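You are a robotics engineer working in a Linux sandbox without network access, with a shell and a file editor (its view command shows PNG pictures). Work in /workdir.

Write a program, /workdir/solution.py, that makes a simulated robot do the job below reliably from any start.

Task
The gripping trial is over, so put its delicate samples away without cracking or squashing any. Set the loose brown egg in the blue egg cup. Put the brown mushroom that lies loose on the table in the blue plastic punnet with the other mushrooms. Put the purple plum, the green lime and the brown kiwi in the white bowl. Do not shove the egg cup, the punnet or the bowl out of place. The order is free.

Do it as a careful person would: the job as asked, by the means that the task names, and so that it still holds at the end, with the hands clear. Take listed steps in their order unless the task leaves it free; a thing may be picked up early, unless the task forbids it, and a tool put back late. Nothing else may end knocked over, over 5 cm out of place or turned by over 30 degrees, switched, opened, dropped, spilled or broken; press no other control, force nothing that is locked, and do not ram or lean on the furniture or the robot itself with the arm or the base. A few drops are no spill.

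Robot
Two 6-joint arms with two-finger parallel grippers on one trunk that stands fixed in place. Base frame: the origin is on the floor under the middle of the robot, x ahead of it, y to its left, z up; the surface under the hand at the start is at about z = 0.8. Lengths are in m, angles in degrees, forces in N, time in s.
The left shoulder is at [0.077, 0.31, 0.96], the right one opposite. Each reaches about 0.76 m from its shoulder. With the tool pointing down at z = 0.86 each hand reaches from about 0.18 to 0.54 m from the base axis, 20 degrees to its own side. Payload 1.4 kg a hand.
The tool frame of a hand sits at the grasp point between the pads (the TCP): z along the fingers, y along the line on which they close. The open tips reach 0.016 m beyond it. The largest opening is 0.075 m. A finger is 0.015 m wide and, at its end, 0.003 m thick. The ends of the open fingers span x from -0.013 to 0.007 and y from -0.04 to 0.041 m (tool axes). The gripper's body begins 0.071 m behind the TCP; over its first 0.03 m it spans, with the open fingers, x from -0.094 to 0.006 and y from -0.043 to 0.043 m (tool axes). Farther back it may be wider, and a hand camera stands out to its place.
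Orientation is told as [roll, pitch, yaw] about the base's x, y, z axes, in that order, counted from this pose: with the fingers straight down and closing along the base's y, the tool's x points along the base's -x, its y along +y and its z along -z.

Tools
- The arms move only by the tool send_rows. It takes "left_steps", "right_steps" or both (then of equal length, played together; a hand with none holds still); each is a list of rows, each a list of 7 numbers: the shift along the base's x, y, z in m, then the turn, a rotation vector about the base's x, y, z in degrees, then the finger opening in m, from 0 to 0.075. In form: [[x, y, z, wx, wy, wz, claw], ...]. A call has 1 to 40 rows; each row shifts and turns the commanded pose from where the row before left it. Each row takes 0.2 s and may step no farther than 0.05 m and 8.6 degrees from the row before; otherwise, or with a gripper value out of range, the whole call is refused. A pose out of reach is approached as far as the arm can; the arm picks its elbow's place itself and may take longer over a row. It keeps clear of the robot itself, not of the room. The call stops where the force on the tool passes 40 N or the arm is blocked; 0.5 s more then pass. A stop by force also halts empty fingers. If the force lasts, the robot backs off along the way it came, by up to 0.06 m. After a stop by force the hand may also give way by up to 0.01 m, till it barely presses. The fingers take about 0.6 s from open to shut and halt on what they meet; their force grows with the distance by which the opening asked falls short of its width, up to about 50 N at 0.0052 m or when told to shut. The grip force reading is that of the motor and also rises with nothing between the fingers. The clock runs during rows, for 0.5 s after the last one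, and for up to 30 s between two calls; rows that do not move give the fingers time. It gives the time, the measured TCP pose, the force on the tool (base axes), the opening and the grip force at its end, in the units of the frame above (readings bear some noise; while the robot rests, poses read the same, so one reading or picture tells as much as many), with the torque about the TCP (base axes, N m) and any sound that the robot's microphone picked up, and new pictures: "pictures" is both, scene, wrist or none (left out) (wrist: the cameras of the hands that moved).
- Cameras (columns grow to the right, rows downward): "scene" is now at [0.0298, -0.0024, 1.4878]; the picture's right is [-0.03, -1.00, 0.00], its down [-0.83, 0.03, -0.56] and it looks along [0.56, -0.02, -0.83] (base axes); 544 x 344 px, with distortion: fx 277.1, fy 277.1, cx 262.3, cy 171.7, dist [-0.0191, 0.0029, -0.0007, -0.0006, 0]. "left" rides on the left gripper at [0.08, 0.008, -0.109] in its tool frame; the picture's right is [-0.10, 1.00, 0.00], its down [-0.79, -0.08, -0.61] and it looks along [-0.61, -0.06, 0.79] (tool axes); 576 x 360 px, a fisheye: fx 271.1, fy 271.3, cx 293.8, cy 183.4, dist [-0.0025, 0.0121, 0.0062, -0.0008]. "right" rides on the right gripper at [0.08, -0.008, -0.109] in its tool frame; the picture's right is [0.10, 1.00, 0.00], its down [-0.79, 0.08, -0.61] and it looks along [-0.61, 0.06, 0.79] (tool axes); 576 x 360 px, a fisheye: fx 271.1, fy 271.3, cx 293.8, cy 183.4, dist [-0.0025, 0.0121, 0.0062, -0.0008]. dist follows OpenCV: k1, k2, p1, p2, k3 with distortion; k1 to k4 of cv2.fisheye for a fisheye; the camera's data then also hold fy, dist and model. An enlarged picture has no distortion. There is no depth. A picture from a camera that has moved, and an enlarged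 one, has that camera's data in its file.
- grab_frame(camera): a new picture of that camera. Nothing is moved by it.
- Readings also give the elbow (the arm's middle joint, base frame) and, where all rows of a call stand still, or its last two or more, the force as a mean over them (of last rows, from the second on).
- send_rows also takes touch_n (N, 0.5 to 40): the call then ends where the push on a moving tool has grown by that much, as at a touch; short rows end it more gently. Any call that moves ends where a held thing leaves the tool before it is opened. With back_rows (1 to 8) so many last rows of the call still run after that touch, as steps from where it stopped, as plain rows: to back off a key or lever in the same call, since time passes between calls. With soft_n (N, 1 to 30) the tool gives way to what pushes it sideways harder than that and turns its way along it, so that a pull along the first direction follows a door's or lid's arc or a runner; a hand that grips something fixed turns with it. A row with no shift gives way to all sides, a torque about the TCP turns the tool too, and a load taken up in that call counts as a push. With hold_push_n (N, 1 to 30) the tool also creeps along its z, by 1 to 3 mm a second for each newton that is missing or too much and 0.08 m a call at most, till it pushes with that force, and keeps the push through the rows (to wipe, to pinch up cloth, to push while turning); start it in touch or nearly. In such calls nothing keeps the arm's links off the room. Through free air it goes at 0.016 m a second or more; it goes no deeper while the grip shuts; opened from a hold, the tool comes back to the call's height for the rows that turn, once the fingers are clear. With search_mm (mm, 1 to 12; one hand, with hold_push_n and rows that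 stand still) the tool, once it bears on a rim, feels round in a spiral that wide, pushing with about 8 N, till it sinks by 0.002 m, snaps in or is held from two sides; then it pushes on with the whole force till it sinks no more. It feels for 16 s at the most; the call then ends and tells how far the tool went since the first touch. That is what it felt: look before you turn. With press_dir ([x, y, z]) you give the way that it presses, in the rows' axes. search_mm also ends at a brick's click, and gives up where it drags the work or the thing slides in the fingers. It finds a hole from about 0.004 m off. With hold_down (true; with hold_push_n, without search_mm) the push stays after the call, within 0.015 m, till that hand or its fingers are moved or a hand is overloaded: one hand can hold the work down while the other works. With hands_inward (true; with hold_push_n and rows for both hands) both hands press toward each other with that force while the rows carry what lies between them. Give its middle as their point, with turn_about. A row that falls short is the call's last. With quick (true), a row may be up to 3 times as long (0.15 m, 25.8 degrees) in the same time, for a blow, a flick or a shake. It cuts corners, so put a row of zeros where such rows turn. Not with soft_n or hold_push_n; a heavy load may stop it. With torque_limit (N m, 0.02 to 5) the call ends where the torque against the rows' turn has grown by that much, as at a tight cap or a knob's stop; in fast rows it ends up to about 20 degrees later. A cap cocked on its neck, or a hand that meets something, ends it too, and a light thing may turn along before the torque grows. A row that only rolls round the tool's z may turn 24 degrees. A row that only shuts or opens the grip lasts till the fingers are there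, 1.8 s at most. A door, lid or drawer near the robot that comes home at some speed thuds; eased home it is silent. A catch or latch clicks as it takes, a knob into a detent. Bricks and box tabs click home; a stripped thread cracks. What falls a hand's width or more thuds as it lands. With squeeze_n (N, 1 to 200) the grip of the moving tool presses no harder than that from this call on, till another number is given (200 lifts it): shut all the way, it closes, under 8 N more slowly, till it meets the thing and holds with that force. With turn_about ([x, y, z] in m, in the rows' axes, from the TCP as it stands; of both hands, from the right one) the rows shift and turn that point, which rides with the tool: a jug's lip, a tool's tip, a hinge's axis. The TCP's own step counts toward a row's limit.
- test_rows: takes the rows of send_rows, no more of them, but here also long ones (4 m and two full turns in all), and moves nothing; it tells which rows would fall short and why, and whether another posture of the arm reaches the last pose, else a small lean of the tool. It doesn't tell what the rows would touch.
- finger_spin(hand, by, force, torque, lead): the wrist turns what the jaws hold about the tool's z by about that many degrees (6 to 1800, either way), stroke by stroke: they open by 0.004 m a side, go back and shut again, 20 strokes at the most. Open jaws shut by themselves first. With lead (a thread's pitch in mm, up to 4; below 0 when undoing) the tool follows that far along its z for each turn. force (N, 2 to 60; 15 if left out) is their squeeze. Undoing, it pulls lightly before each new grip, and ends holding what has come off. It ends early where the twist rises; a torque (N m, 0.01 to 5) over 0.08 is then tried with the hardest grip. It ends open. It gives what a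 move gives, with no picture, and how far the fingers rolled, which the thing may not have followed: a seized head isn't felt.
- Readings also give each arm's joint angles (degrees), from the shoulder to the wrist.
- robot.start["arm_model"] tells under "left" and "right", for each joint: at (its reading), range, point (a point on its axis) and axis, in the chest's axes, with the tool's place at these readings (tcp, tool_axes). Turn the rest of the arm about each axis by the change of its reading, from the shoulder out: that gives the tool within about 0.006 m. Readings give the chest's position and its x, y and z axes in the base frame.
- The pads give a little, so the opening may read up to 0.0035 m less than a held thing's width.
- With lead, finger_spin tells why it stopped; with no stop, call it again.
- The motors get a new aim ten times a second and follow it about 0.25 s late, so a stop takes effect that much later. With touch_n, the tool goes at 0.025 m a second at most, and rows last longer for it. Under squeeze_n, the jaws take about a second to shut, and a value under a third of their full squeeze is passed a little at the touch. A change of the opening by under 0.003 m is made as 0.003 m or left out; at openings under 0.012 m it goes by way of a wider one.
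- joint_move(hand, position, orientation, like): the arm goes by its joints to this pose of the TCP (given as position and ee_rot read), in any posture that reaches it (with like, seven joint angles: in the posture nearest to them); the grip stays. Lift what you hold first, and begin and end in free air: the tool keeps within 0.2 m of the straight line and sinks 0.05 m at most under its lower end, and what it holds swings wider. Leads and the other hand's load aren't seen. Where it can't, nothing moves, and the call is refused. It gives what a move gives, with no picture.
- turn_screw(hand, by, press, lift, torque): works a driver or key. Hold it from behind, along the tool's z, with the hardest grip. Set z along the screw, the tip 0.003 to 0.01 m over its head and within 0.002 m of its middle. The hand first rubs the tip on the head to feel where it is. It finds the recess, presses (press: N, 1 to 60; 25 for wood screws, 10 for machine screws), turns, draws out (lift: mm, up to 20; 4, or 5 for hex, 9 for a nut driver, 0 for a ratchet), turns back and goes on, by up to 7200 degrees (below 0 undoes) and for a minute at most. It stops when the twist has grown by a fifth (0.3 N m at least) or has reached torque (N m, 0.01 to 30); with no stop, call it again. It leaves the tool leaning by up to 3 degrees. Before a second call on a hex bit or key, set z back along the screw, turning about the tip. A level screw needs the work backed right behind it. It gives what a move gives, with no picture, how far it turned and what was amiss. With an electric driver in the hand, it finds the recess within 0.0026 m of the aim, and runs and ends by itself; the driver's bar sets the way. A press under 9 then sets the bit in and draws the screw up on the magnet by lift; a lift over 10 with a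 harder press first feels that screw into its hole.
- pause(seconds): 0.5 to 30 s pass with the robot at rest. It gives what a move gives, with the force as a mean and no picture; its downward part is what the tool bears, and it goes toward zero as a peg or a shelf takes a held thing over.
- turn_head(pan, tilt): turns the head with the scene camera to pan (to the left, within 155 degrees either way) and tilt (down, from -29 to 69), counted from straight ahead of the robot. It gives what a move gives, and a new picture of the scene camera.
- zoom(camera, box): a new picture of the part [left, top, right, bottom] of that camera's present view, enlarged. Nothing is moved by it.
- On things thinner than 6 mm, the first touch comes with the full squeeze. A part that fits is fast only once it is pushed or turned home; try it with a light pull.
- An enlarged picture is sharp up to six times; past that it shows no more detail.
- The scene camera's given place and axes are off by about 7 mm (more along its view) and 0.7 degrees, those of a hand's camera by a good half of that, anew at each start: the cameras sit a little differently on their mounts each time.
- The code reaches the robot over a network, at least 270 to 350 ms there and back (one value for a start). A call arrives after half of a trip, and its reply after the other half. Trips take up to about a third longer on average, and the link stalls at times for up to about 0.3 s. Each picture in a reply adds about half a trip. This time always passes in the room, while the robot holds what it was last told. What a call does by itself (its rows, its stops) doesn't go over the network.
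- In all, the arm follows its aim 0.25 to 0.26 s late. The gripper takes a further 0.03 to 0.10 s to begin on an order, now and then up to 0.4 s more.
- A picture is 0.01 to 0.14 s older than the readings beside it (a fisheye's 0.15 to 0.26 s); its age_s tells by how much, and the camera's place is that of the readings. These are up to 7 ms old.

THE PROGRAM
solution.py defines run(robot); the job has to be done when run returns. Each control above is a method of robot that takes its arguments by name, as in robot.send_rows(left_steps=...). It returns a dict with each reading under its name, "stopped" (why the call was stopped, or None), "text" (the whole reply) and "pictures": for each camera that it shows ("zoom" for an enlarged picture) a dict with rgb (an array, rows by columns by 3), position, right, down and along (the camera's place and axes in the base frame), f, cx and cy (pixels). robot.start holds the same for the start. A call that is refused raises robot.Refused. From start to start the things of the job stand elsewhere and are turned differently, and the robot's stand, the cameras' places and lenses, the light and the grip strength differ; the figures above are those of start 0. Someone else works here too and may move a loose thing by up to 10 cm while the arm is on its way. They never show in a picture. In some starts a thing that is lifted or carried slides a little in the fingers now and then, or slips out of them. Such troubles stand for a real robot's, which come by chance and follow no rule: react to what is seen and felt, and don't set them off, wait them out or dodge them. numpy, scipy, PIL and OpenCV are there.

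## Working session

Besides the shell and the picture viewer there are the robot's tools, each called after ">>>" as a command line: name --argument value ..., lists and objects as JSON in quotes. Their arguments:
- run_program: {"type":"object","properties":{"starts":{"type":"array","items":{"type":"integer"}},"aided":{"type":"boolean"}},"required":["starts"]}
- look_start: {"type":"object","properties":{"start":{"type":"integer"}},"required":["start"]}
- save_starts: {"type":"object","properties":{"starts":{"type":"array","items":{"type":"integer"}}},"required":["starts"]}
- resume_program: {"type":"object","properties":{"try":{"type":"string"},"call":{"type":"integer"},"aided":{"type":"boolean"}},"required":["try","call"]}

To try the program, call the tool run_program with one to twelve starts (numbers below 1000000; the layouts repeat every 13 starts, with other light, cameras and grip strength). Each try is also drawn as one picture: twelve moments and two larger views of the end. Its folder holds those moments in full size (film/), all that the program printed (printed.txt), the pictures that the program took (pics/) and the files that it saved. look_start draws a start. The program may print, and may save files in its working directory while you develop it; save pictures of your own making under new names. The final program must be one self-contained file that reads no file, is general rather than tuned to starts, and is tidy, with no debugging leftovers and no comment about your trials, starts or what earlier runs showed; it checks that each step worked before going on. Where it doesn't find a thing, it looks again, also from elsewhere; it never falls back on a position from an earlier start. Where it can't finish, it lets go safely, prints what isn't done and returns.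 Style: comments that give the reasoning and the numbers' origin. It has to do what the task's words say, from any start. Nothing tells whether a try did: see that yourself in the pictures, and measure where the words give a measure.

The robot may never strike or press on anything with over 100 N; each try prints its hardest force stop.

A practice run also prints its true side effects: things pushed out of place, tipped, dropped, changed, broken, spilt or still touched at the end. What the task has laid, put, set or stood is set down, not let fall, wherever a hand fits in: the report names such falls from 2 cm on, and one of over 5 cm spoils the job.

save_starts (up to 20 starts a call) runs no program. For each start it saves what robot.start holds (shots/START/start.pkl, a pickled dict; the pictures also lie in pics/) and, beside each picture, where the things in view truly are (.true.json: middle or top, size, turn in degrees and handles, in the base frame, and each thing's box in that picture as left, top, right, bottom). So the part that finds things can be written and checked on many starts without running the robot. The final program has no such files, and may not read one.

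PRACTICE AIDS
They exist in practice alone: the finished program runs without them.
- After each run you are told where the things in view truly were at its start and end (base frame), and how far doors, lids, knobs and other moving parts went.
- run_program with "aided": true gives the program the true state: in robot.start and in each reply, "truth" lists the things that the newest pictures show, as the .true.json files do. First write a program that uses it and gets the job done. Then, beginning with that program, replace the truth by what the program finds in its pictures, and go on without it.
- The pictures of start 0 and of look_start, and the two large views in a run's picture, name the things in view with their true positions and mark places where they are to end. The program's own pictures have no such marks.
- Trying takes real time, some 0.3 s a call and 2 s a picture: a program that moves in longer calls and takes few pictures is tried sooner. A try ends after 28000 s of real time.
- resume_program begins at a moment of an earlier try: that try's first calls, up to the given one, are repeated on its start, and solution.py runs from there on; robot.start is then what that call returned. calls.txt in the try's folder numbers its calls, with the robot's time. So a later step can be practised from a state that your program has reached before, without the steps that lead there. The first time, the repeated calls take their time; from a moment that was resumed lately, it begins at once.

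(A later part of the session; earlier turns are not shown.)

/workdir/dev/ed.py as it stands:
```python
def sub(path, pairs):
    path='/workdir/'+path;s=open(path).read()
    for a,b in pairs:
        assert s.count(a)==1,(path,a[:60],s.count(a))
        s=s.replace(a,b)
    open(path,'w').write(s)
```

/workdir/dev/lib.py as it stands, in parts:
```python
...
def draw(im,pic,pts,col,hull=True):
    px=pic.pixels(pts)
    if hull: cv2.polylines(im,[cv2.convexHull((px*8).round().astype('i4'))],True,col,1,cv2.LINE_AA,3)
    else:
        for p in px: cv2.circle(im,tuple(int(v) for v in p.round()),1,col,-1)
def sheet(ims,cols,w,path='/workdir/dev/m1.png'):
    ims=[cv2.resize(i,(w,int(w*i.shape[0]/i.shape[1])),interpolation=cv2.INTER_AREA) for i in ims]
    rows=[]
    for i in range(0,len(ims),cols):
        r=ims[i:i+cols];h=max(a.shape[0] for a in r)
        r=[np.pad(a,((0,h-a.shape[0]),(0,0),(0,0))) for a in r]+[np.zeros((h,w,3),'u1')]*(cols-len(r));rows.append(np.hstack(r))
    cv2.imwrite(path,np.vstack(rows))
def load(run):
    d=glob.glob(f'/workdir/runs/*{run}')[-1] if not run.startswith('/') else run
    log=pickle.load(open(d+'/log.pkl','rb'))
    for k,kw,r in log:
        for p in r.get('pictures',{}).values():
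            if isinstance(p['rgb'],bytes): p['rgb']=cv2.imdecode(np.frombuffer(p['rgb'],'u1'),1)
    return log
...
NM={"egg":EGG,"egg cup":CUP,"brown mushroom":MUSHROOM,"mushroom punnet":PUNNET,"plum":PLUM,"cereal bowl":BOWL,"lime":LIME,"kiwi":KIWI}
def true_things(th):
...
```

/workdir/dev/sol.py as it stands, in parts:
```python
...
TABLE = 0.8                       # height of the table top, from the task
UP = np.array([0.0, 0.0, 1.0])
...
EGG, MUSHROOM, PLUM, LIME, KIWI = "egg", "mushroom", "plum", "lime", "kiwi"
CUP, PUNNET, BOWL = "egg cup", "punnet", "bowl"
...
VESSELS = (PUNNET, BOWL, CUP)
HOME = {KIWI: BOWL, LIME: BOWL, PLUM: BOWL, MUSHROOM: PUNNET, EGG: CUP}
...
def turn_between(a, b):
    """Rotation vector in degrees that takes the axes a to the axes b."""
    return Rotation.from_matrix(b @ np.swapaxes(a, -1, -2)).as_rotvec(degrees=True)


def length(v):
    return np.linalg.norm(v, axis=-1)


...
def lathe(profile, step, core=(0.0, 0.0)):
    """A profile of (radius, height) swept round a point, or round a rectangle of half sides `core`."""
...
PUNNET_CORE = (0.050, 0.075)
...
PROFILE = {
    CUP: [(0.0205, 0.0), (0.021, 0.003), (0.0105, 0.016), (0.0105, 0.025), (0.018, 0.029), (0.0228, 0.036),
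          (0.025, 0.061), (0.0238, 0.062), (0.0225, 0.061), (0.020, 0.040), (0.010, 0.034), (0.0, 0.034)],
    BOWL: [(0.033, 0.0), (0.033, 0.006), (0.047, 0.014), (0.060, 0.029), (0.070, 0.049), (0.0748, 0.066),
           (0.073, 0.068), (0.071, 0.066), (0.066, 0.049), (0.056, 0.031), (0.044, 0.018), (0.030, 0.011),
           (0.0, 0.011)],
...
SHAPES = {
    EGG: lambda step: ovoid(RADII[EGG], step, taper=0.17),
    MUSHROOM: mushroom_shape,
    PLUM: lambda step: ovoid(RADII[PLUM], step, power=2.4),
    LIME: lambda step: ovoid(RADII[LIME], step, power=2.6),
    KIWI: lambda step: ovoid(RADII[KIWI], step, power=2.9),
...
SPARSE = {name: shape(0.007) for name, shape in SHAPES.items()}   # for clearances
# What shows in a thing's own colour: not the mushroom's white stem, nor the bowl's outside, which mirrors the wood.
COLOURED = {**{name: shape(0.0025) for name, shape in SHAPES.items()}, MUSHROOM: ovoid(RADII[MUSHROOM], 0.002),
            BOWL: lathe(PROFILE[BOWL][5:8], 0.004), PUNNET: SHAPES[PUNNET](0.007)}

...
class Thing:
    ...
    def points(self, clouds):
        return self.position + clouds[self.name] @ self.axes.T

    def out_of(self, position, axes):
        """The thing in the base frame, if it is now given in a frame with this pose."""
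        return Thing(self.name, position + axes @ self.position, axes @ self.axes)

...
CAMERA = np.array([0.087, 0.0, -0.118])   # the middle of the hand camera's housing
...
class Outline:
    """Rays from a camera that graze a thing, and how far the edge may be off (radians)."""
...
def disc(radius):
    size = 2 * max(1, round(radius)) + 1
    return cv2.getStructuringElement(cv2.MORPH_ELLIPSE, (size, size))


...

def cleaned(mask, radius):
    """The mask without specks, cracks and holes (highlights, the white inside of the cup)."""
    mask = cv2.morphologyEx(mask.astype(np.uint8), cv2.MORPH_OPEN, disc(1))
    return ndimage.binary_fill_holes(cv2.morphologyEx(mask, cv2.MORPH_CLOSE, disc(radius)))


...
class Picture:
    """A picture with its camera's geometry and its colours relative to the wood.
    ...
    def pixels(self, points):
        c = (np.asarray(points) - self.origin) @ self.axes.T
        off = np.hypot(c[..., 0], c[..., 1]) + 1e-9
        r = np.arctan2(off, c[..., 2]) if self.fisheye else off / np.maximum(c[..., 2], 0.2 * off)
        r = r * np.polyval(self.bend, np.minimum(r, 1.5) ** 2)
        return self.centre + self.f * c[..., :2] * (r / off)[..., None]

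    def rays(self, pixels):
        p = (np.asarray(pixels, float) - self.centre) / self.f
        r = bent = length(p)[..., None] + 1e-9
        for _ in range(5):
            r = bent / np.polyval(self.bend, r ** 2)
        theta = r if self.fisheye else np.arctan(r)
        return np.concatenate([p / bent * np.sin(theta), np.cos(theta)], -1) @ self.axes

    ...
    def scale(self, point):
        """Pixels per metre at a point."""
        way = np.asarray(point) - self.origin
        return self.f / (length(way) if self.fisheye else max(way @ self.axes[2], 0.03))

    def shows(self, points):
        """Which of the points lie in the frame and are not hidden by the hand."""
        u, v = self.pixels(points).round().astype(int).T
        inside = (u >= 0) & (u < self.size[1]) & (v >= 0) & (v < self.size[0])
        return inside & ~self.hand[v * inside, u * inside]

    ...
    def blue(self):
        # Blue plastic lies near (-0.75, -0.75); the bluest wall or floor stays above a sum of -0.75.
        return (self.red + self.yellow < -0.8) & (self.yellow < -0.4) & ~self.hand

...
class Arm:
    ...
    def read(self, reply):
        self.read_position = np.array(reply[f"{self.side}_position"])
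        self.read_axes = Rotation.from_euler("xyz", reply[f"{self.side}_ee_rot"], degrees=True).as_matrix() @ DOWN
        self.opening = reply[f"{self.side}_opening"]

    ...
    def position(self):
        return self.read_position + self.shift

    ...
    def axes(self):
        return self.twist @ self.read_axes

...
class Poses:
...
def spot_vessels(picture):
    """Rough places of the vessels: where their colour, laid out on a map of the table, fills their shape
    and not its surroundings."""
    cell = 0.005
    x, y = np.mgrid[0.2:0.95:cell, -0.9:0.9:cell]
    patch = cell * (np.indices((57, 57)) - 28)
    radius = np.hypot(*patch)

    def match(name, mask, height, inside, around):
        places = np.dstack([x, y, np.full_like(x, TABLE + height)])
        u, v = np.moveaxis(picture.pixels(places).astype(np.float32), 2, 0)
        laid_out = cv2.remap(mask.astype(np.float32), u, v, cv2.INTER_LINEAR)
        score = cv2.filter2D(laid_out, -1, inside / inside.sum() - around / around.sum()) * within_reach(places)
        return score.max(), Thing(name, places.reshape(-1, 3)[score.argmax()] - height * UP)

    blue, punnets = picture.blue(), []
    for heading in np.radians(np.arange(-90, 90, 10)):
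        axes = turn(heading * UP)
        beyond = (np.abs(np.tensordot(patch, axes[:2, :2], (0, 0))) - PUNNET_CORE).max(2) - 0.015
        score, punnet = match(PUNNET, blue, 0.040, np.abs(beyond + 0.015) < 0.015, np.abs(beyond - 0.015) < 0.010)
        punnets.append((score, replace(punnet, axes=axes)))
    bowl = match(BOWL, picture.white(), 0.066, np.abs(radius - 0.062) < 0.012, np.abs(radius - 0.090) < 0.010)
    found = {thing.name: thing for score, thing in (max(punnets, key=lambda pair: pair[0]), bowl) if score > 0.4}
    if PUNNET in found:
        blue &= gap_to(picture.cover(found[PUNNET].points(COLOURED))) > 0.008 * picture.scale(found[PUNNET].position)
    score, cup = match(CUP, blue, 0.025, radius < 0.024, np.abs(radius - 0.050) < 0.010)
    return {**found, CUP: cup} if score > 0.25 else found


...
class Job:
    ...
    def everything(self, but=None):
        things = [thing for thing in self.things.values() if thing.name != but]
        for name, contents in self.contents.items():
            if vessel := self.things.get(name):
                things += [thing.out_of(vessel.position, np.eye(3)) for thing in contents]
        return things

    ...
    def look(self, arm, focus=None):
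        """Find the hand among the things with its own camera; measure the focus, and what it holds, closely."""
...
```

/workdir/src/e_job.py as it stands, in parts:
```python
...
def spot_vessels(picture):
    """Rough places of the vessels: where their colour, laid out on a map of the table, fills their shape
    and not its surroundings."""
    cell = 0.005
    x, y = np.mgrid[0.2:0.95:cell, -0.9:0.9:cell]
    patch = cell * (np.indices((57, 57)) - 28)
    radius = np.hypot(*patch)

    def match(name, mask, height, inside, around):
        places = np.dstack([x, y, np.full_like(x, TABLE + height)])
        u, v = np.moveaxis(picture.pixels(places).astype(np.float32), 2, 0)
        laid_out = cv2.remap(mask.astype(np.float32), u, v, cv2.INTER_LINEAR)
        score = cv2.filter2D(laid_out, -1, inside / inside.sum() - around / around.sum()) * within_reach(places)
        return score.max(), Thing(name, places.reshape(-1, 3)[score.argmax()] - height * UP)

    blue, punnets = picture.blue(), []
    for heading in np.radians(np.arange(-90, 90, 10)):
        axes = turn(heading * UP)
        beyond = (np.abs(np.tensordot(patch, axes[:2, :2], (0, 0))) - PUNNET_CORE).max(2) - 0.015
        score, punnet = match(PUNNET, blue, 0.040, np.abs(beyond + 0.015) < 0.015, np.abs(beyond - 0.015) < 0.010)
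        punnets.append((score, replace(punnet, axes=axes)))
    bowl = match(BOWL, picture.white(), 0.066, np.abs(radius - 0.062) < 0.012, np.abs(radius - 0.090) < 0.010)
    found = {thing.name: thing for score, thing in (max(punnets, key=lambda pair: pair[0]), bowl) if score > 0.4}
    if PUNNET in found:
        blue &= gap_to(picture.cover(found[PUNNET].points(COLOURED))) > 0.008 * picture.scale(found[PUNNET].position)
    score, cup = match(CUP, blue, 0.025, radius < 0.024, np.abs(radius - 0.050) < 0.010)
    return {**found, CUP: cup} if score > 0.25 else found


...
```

View /workdir/dev/m1.png

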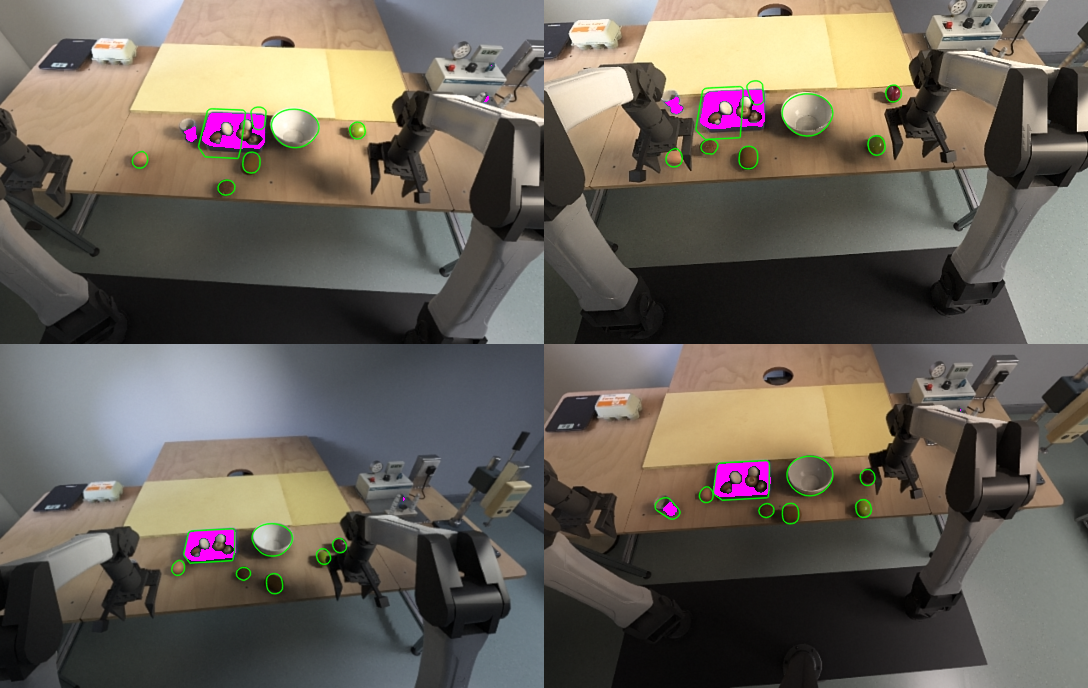

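```bash
cd /workdir/dev; python - <<'E'
from ed import sub
sub('src/e_job.py',[
('blue, punnets = picture.blue(), []','blue, punnets = cleaned(picture.blue(), picture.f / 300), []'),
('match(PUNNET, blue, 0.040, np.abs(beyond + 0.015) < 0.015, np.abs(beyond - 0.015) < 0.010)','match(PUNNET, blue, 0.035, beyond < 0, np.abs(beyond - 0.025) < 0.015)'),
])
E
cat > t3.py <<'E'
from lib import *
import sol
_f=cv2.filter2D
for k in range(0,40):
    S=[]
    def f(*a):
        r=_f(*a);S.append(r.max());return r
    cv2.filter2D=f
    r=pickle.load(open(f'/workdir/shots/{k}/start.pkl','rb'));W=true_things(json.load(open(f'/workdir/shots/{k}/pics/000_scene.true.json'))['things'])
    p=Picture(r['pictures']['scene']);V=spot_vessels(p)
    print(k,f'P {S[0]:.2f}/{S[9]:.2f} B {S[18]:.2f} C {S[19]:.2f}',*[f"{n[0]}{((t.position-W[n].position)[:2]*1000).round().astype(int)}" for n,t in V.items() if n in W],end=' | ' if k%2==0 else '\n')
E
python t3.py
```

```text
0 P 0.69/1.00 B 0.99 C 0.68 p[2 0] b[-1 -5] e[-14  -9] | 1 P 0.69/0.99 B 0.98 C 0.30 p[-17 -15] b[-17 -10]
2 P 0.62/0.74 B 0.98 C 0.83 p[ 6 20] b[-2 19] e[-8 12] | 3 P 0.47/0.58 B 0.97 C 0.00 p[ 5 14] b[-5  9]
4 P 0.63/0.77 B 0.96 C 0.70 p[15  2] b[ 0 -5] e[ -2 -16] | 5 P 0.68/0.76 B 0.94 C 0.76 p[ 8 -5] b[ -4 -13] e[  3 -11]
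6 P 0.63/0.74 B 0.98 C 0.71 p[ 0 -1] b[ 0 -6] e[-18 -17] | 7 P 0.66/1.00 B 0.97 C 0.47 p[0 1] b[-7  0] e[ -2 -15]
8 P 0.63/0.70 B 0.98 C 0.78 p[20  8] b[17 -5] e[11  3] | 9 P 0.65/1.00 B 0.95 C 0.80 p[20 11] b[10  5] e[ 3 -5]
10 P 0.69/1.00 B 0.97 C 0.77 p[-8  5] b[-12   3] e[-19  -2] | 11 P 0.66/1.00 B 0.98 C 0.57 p[ 2 -4] b[-3 -5] e[-10 -10]
12 P 0.68/0.75 B 0.97 C 0.78 p[12 10] b[5 4] e[3 7] | 13 P 0.69/0.99 B 0.95 C 0.71 p[17  5] b[9 0] e[-4  1]
14 P 0.69/1.00 B 0.94 C 0.12 p[ 3 -5] b[ 3 -5] | 15 P 0.42/0.57 B 0.98 C 0.76 p[21  5] b[8 4] e[ 7 -3]
16 P 0.50/0.55 B 0.96 C 0.12 p[20 14] b[10  4] | 17 P 0.63/0.78 B 0.93 C 0.71 p[ 0 12] b[-10  10] e[-17  -6]
18 P 0.65/0.77 B 0.96 C 0.78 p[ 3 -5] b[-4 -8] e[-12 -16] | 19 P 0.67/1.00 B 0.99 C 0.78 p[ 5 -6] b[  0 -11] e[ -8 -12]
20 P 0.66/1.00 B 0.98 C 0.47 p[10 11] b[-2 10] e[ 3 -5] | 21 P 0.67/0.95 B 0.98 C 0.81 p[5 8] b[2 5] e[-4  3]
22 P 0.66/1.00 B 0.94 C 0.82 p[15  6] b[5 0] e[ 3 -5] | 23 P 0.68/0.99 B 0.97 C 0.84 p[-8  0] b[-17   3] e[-14  -2]
24 P 0.66/1.00 B 0.98 C 0.67 p[-3  6] b[-8  5] e[-15   0] | 25 P 0.66/1.00 B 0.98 C 0.78 p[-3 20] b[-10  19] e[-12  12]
26 P 0.61/0.76 B 0.99 C 0.64 p[12  0] b[4 0] e[ -4 -14] | 27 P 0.67/0.75 B 0.94 C 0.00 p[23 15] b[18 15]
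28 P 0.70/0.97 B 0.91 C 0.84 p[31 10] b[23 -1] e[22  7] | 29 P 0.49/0.58 B 0.93 C 0.09 p[10  4] b[ 0 -1]
30 P 0.63/0.75 B 0.95 C 0.62 p[5 7] b[-5  5] e[-17 -16] | 31 P 0.70/0.98 B 0.92 C 0.78 p[23 15] b[11  2] e[18 14]
32 P 0.69/1.00 B 0.98 C 0.77 p[ 0 -1] b[-5 -6] e[-13 -12] | 33 P 0.68/0.99 B 0.97 C 0.58 p[25  1] b[13  0] e[ 23 -10]
34 P 0.62/0.72 B 0.99 C 0.80 p[10 -2] b[2 0] e[ -4 -12] | 35 P 0.63/1.00 B 0.92 C 0.77 p[-10  16] b[-25  15] e[-27   0]
36 P 0.47/0.54 B 0.79 C 0.77 p[ 17 -10] b[  8 -12] e[ -4 -17] | 37 P 0.63/0.77 B 0.98 C 0.70 p[12  1] b[ 7 -5] e[  5 -10]
38 P 0.71/0.97 B 0.95 C 0.79 p[17  5] b[15  4] e[8 7] | 39 P 0.67/1.00 B 0.95 C 0.60 p[-8  5] b[-16  10] e[-24  -9]
```

```bash
cd /workdir/dev; python - <<'E'
from ed import sub
sub('src/e_job.py',[
('blue, punnets = cleaned(picture.blue(), picture.f / 300), []','blue, punnets = picture.blue(), []\n    solid = cleaned(blue, 0.012 * picture.scale([0.6, 0.0, TABLE]))   # with the mushrooms filled in'),
('match(PUNNET, blue, 0.035,','match(PUNNET, solid, 0.040,'),
('match(CUP, blue, 0.025,','match(CUP, blue, 0.020,'),
])
E
python t3.py | cut -c1-200 | awk '{print}' | sed 's/b\[[^]]*\]//g'
```

```text
0 P 0.68/1.00 B 0.99 C 0.70 p[-3 -5]  e[-9 -9] | 1 P 0.70/1.00 B 0.98 C 0.30 p[-22 -15] 
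2 P 0.68/0.96 B 0.98 C 0.85 p[ 1 15]  e[-8 12] | 3 P 0.63/0.77 B 0.97 C 0.02 p[ 0 14] 
4 P 0.65/1.00 B 0.96 C 0.73 p[10 -3]  e[  3 -16] | 5 P 0.67/1.00 B 0.94 C 0.77 p[  3 -10]  e[  3 -11]
6 P 0.62/0.75 B 0.98 C 0.73 p[-5 -1]  e[-13 -17] | 7 P 0.67/1.00 B 0.97 C 0.51 p[-5  1]  e[ -2 -10]
8 P 0.65/0.69 B 0.98 C 0.75 p[10 53]  e[  41 -202] | 9 P 0.65/1.00 B 0.95 C 0.81 p[15 11]  e[3 0]
10 P 0.69/1.00 B 0.97 C 0.75 p[-13   0]  e[-14  -2] | 11 P 0.66/1.00 B 0.98 C 0.57 p[-3 -4]  e[-5 -5]
12 P 0.66/0.75 B 0.97 C 0.80 p[ 7 10]  e[8 7] | 13 P 0.68/1.00 B 0.95 C 0.73 p[12  5]  e[1 1]
14 P 0.69/1.00 B 0.94 C 0.17 p[-2 -5]  | 15 P 0.42/0.56 B 0.98 C 0.77 p[16  5]  e[12 -3]
16 P 0.67/0.74 B 0.96 C 0.11 p[10 14]  | 17 P 0.62/0.78 B 0.93 C 0.70 p[-5 12]  e[-12  -6]
18 P 0.66/1.00 B 0.96 C 0.79 p[-2 -5]  e[ -7 -11] | 19 P 0.67/1.00 B 0.99 C 0.77 p[ 0 -6]  e[ -3 -12]
20 P 0.66/1.00 B 0.98 C 0.47 p[5 6]  e[ 8 -5] | 21 P 0.67/0.93 B 0.98 C 0.81 p[ 5 13]  e[1 3]
22 P 0.65/1.00 B 0.94 C 0.82 p[15  6]  e[ 8 -5] | 23 P 0.68/0.99 B 0.97 C 0.84 p[-13   0]  e[-9  3]
24 P 0.66/1.00 B 0.98 C 0.65 p[-8  6]  e[-10   0] | 25 P 0.66/1.00 B 0.98 C 0.79 p[-3 20]  e[-7 17]
26 P 0.68/1.00 B 0.99 C 0.65 p[7 0]  e[-4 -9] | 27 P 0.71/0.99 B 0.94 C 0.10 p[18 15] 
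28 P 0.69/0.95 B 0.91 C 0.84 p[26  5]  e[22  7] | 29 P 0.66/1.00 B 0.93 C 0.18 p[ 0 -1] 
30 P 0.62/0.76 B 0.95 C 0.62 p[0 7]  e[-12 -11] | 31 P 0.70/0.99 B 0.92 C 0.79 p[18 15]  e[23 19]
32 P 0.69/1.00 B 0.98 C 0.79 p[-5 -1]  e[-8 -7] | 33 P 0.67/1.00 B 0.97 C 0.60 p[20  1]  e[28 -5]
34 P 0.64/0.71 B 0.99 C 0.77 p[5 3]  e[ 1 -7] | 35 P 0.63/1.00 B 0.92 C 0.79 p[-15  11]  e[-22   0]
36 P 0.47/0.56 B 0.79 C 0.79 p[ 12 -10]  e[  1 -12] | 37 P 0.67/1.00 B 0.98 C 0.69 p[ 7 -4]  e[  5 -10]
38 P 0.71/0.98 B 0.95 C 0.79 p[12  5]  e[13  7] | 39 P 0.67/1.00 B 0.95 C 0.62 p[-13   5]  e[-24  -4]
```

```bash
cd /workdir/dev; cat > v3.py <<'E'
from lib import *
ims=[]
for k in map(int,sys.argv[1:]):
    r=pickle.load(open(f'/workdir/shots/{k}/start.pkl','rb'));W=true_things(json.load(open(f'/workdir/shots/{k}/pics/000_scene.true.json'))['things'])
    p=Picture(r['pictures']['scene']);u,v=p.pixels(W[PUNNET].position).astype(int)
    im=np.ascontiguousarray(r['pictures']['scene']['rgb'][...,::-1]);s=np.s_[v-45:v+25,u-50:u+50]
    m=np.dstack([p.blue()]*3).astype('u1')*255
    ims.append(cv2.resize(np.vstack([im[s],m[s]]),None,fx=3,fy=3,interpolation=0))
    print(k,p.wood.round(2).tolist(),np.percentile((p.red+p.yellow)[s][p.blue()[s]],[10,50,90]).round(2).tolist())
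sheet(ims,4,300)
E
python v3.py 8 15 36 34
```

```text
8 [4.889999866485596, 0.23999999463558197, 0.28999999165534973] [-1.24, -1.1, -0.88]
15 [4.929999828338623, 0.18000000715255737, 0.23999999463558197] [-1.31, -1.15, -0.86]
36 [5.03000020980835, 0.2199999988079071, 0.2800000011920929] [-1.18, -1.03, -0.83]
34 [4.809999942779541, 0.14000000059604645, 0.25999999046325684] [-1.32, -1.2, -0.9]
```

View /workdir/dev/m1.png

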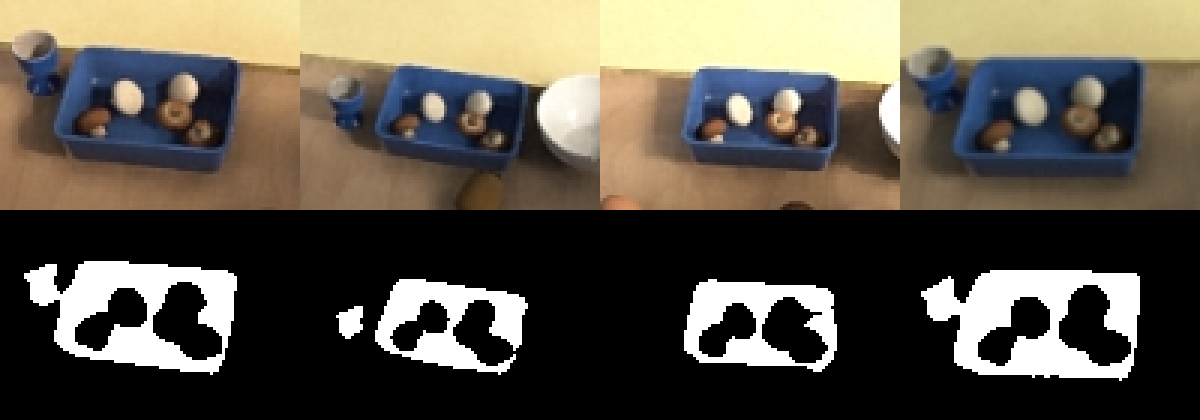

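```bash
cd /workdir/dev; python - <<'E'
from ed import sub
sub('src/e_job.py',[
('solid = cleaned(blue, 0.012 * picture.scale([0.6, 0.0, TABLE]))   # with the mushrooms filled in',
 'solid = filled(blue, 0.008 * picture.scale([0.6, 0.0, TABLE]))   # the mushrooms included'),
('match(PUNNET, solid, 0.040,','match(PUNNET, solid, 0.046,'),
])
sub('src/b_see.py',[
('''def cleaned(mask, radius):
    """The mask without specks, cracks and holes (highlights, the white inside of the cup)."""
    mask = cv2.morphologyEx(mask.astype(np.uint8), cv2.MORPH_OPEN, disc(1))
    return ndimage.binary_fill_holes(cv2.morphologyEx(mask, cv2.MORPH_CLOSE, disc(radius)))
''','''def filled(mask, radius):
    """The mask without cracks and holes (highlights, the white inside of the cup)."""
    return ndimage.binary_fill_holes(cv2.morphologyEx(mask.astype(np.uint8), cv2.MORPH_CLOSE, disc(radius)))


def cleaned(mask, radius):
    """The same, and without specks."""
    return filled(cv2.morphologyEx(mask.astype(np.uint8), cv2.MORPH_OPEN, disc(1)), radius)
''')])
sub('src/a_base.py',[("PUNNET: SHAPES[PUNNET](0.007)}","PUNNET: lathe(PROFILE[PUNNET][2:4], 0.007, PUNNET_CORE)}"),
("not the mushroom's white stem, nor the bowl's outside, which mirrors the wood.","not the mushroom's white stem, nor the walls under the rims, which mirror\n# the wood.")])
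E
python t3.py | awk -F'|' '{print $1; print $2}' | awk '{split($3,a,"/"); if (a[2]<0.9) print}'
cat > relook.py <<'E'
from lib import *
import sol
class Replay:
    def __init__(s,log): s.log,s.start,s.n=log,log[0][2],0
    def grab_frame(s,camera): return s.log[s.n][2]
    def zoom(s,camera,box): return s.log[s.n+1][2] if s.log[s.n+1][0]=='zoom' else {'pictures':{'zoom':s.log[s.n][2]['pictures'][camera]}}
def true_oriented(th,W):
    for t in th or []:
        if t['name'] in NM:
            n=NM[t['name']];T=true_things([t])[n]
            h=t.get('yaw',0)+(90 if n in(EGG,PUNNET) else 0)
            T.axes=Rotation.from_euler('ZY',[h,90-t.get('tilt',0) if n==PLUM else 0],degrees=True).as_matrix();T.raw=t;W[n]=T
if __name__=='__main__':
  log=load(sys.argv[1]);R=Replay(log);job=Job(R);W={};A={a.side:a for a in job.arms};out=[]
  for n,(k,kw,r) in enumerate(log):
    if 'left_position' in r:
        for a in job.arms: a.read(r)
    true_oriented(r.get('truth'),W)
    if k=='grab_frame' and n<int(sys.argv[2]) and log[n+1][0]!='send_rows' or k=='grab_frame' and n<int(sys.argv[2]) and np.abs(np.array(log[n+1][1].get(kw['camera']+'_steps',[[1]*7]))[:,:6]).sum()>0:
        arm=A[kw['camera']];R.n=n;arm.held=None;arm.located_at=None
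        job.things={m:Thing(m,t.position.copy(),t.axes) for m,t in W.items() if m in VESSELS or t.position[2]<.832}
        name=min(HOME,key=lambda m:length(W[m].position-arm.position) if m in W else 9);focus=name
        if arm.opening<.056 and length(W[name].position-arm.position)<.04:
            arm.held=Thing(name,np.array([-.002,0,.004]),arm.axes.T@W[name].axes);job.things.pop(name,None)
            focus=HOME[name] if length((W[HOME[name]].position-arm.position)[:2])<.08 else None
        else: continue
        sh=arm.shift.copy()
        try: job.look(arm,focus)
        except Setback as e: print(n,e,(arm.position+arm.axes@CAMERA)[2].round(3));arm.shift=sh;continue
        h=arm.held.out_of(arm.position,arm.axes);tp=W[name].position
        if name==MUSHROOM: tp=np.array(W[name].raw['centre'])+.007*UP
        e=(h.position-tp)*1000;ef=(job.things[focus].position-W[focus].position)*1000 if focus else 0*e
        print(n,name[:4],(focus or '-')[:4],'shift',arm.shift*1000,'tw',turn_between(np.eye(3),arm.twist),'held',arm.held.position*1000,'err',e-ef);out.append(e-ef)
  print(np.mean(out,0),np.std(out,0))
E
python relook.py 008_start0 340 | sed 's/  */ /g'
```

```text
12 P 0.65/0.76 B 0.97 C 0.80 p[ 2 10] b[5 4] e[8 7] 
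30 P 0.61/0.76 B 0.95 C 0.62 p[-5  2] b[-5  5] e[-12 -11] 
33 kiwi bowl shift [-1.2 3.4 -3. ] tw [ 1. -0.5 -2.3] held [ 2.5 -0.6 -3. ] err [-6.8 -1.4 2.5]
38 kiwi bowl shift [-7. 31.2 12.7] tw [-2.2 7.8 -7.2] held [ 2.3 -0.4 -2.6] err [-17.6 15.9 18.4]
82 kiwi bowl shift [ 5.1 19.4 8.9] tw [-0.7 6.1 -3.7] held [-0.1 0.4 5.4] err [-1.7 9.2 11.1]
86 kiwi bowl shift [-6.7 23.9 9.5] tw [ 1.1 6.4 -1.9] held [-0.9 -0.7 6.1] err [-9.3 11.8 11.8]
89 kiwi - shift [2.4 2.9 1.2] tw [-1.3 0.6 -3.2] held [-2.2 -2.6 7.8] err [3.2 0.8 4.9]
94 kiwi - shift [ 10.5 -11.9 2.4] tw [-0.2 1.8 -1. ] held [-1. -1.5 6. ] err [ 9.5 -13. 6.3]
128 lime bowl shift [ 0.6 1.1 -2.7] tw [ 1.1 0.1 -3.2] held [-0.8 -1.5 4. ] err [ 2.3 -1.4 -4. ]
132 lime bowl shift [-5. 30.7 12.5] tw [-2. 8.7 -7.3] held [-0.5 -0.7 3.7] err [-7.1 17.3 11.2]
135 lime - shift [ 3. 16.5 17.7] tw [-1.3 6.2 -6.7] held [-4.6 2.3 7.2] err [ 5.2 14.1 14.8]
139 lime - shift [ 9.6 24.6 23.6] tw [ 0.2 12.8 -7.7] held [-2.8 3. 4.4] err [10.2 25. 21.2]
172 lime bowl shift [-1.3 33. 7.5] tw [-2.4 5.6 -8. ] held [-4. -0.3 13.5] err [1.3 7.1 4. ]
179 the bowl is not where it was 0.937
182 lime - shift [ 6.1 32.8 15.4] tw [-0.9 6.6 -9.3] held [-0.5 -0.4 10.2] err [ 1.9 30.6 13.9]
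221 the bowl is not where it was 0.986
228 the bowl is not where it was 0.936
278 plum bowl shift [ 0.8 35.9 7.9] tw [-1.6 8.8 -6.2] held [-8. -0.2 18.4] err [ 0.9 11.4 6.3]
281 plum - shift [-0.4 3.8 -0.4] tw [ 0.9 0.7 -2.9] held [-5.5 0.5 20.4] err [ 2.2 2.7 -2.4]
286 plum - shift [ 2.8 4.9 -1.3] tw [ 1.1 0.7 -2.6] held [-6.7 0.4 22. ] err [ 8. 5.9 -3.7]
319 mush punn shift [ 6.3 -5.4 0.8] tw [-3.4 -1.5 0.5] held [-5.8 -0.4 1. ] err [ 9.1 0.4 -7. ]
323 mush punn shift [ 3.2 -5.2 1.7] tw [-2.8 -1.4 1.2] held [-4.8 -0.7 0. ] err [ 5.5 0.4 -3.3]
[1. 8. 6.2] [ 7.3 10.4 8.2]
```

```bash
cd /workdir/dev; python - <<'E'
s=open('relook.py').read()
s=s.replace("        try: job.look(arm,focus)","        SHOW.clear();arm.shift=np.zeros(3);arm.twist=np.eye(3)\n        try: job.look(arm,focus);show(job,arm,r,n)")
s=s.replace("if __name__=='__main__':","""SHOW={};IMS=[]
_lh=Job.locate_hand
def lh(s,arm,o,f):
    SHOW['o']={m:Outline((v.origin-arm.position)@arm.axes,v.rays@arm.axes,v.blur) for m,v in o.items()};return _lh(s,arm,o,f)
Job.locate_hand=lh
def show(job,arm,r,n):
    if str(n) not in sys.argv[3:]: return
    d=r['pictures'][arm.side];p=Picture(d,arm.wood,arm);im=np.ascontiguousarray(d['rgb'][...,::-1])
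    for t in job.everything()+[p.held]*bool(p.held):
        if p.shows(t.points(SPARSE)).any(): draw(im,p,t.points(COLOURED),(0,255,0))
    for o in SHOW['o'].values(): draw(im,p,p.origin+o.rays@arm.axes.T,(0,0,255),False)
    cv2.putText(im,str(n),(5,20),0,.7,(0,255,0),2);IMS.append(im);sheet(IMS,2,576)
if __name__=='__main__':""")
open('relook.py','w').write(s)
E
python relook.py 008_start0 340 38 82 139 319| sed 's/  */ /g'
```

```text
33 kiwi bowl shift [-1.2 3.4 -3. ] tw [ 1. -0.5 -2.3] held [ 2.5 -0.6 -3. ] err [-6.8 -1.4 2.5]
38 kiwi bowl shift [-2.2 7.1 3. ] tw [ 0.1 4.2 -4.3] held [ 2.3 -0.4 -2.6] err [-9. 4.2 8.4]
41 kiwi - shift [ 15.7 -11.8 14. ] tw [ 1.2 5.7 -1.3] held [-2. 0. 4.] err [12.5 -9.4 17.2]
46 kiwi - shift [16.8 1.4 -2.9] tw [ 2.2 3.6 -3.2] held [-2. 0. 4.] err [15.3 2.8 -0.2]
82 kiwi bowl shift [-0.5 4. 0.1] tw [-0.1 -0.1 -3.4] held [0.1 0.3 5.2] err [-4.9 2.3 2.6]
86 kiwi bowl shift [-8.9 24.7 11.4] tw [ 1.3 6.2 -1.6] held [-0.1 -0.7 4.7] err [-13.8 14.4 14.6]
89 kiwi - shift [1.8 3.8 1.2] tw [-1.4 0.6 -3.3] held [-2.2 -2.6 7.7] err [2.6 1.7 5. ]
94 kiwi - shift [ 10.3 -11.7 2.4] tw [-0.2 1.8 -1. ] held [-1. -1.5 6. ] err [ 9.3 -12.7 6.3]
128 lime bowl shift [ 0.6 1. -2.9] tw [ 1.1 0.1 -3. ] held [-0.8 -1.5 3.9] err [ 2.3 -1.4 -4.1]
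132 lime bowl shift [ 2.5 37.9 6.6] tw [-1.4 7.6 -5.8] held [-0.4 -0.8 3.7] err [ 1.2 11.2 5.4]
135 lime - shift [10.5 7.1 12.5] tw [ 0.5 6.7 -4.5] held [-4.6 2.3 7.4] err [12.8 5. 9.4]
139 lime - shift [13.7 3. 17.8] tw [ 4.1 13.6 -3.7] held [-3.1 2.9 5. ] err [14.5 3.7 14.8]
172 lime bowl shift [ 0.8 1.9 -2.5] tw [ 0.6 0.7 -3.6] held [-4.4 -0.3 14.2] err [ 5.1 0.5 -5.3]
179 lime bowl shift [-0.4 7.2 1.3] tw [ 0.5 4.2 -4.1] held [-1.1 -1.4 9.8] err [-0.6 1.1 -0.2]
182 lime - shift [15. 6.3 15.3] tw [ 2.2 8.7 -4.8] held [-0.9 -0.3 10.6] err [11.1 4.6 13.3]
187 lime - shift [ 2.5 -4.8 2.3] tw [ 5.5 4.7 -2.5] held [-4.4 2.1 11. ] err [ 3.9 -3.5 1.2]
221 plum bowl shift [ 1.6 0.2 -2.6] tw [ 0.7 1.9 -3. ] held [-8.1 0.5 18.3] err [ 2.4 1.1 -1. ]
228 plum bowl shift [-0.4 4.4 -2. ] tw [ 1. 0.8 -3. ] held [-7. 0.5 17.5] err [ 0. 0.4 -0.7]
231 plum - shift [ 4.4 13.6 17. ] tw [ 2.4 7.3 -2.1] held [-6.1 0.5 17.7] err [ 1.4 13.4 16.3]
236 plum - shift [-18.8 12.6 14.9] tw [4.5 6.1 4.3] held [-5.3 1.5 16.6] err [-22.8 15.2 13.4]
319 mush punn shift [ 6.3 -5.4 0.8] tw [-3.4 -1.5 0.5] held [-5.8 -0.4 1. ] err [ 9.1 0.4 -7. ]
323 mush punn shift [ 3.2 -5.2 1.8] tw [-2.8 -1.3 1.2] held [-4.8 -0.7 0. ] err [ 5.5 0.3 -3.2]
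[2.3 2.4 4.9] [9.3 6.7 7.3]
```

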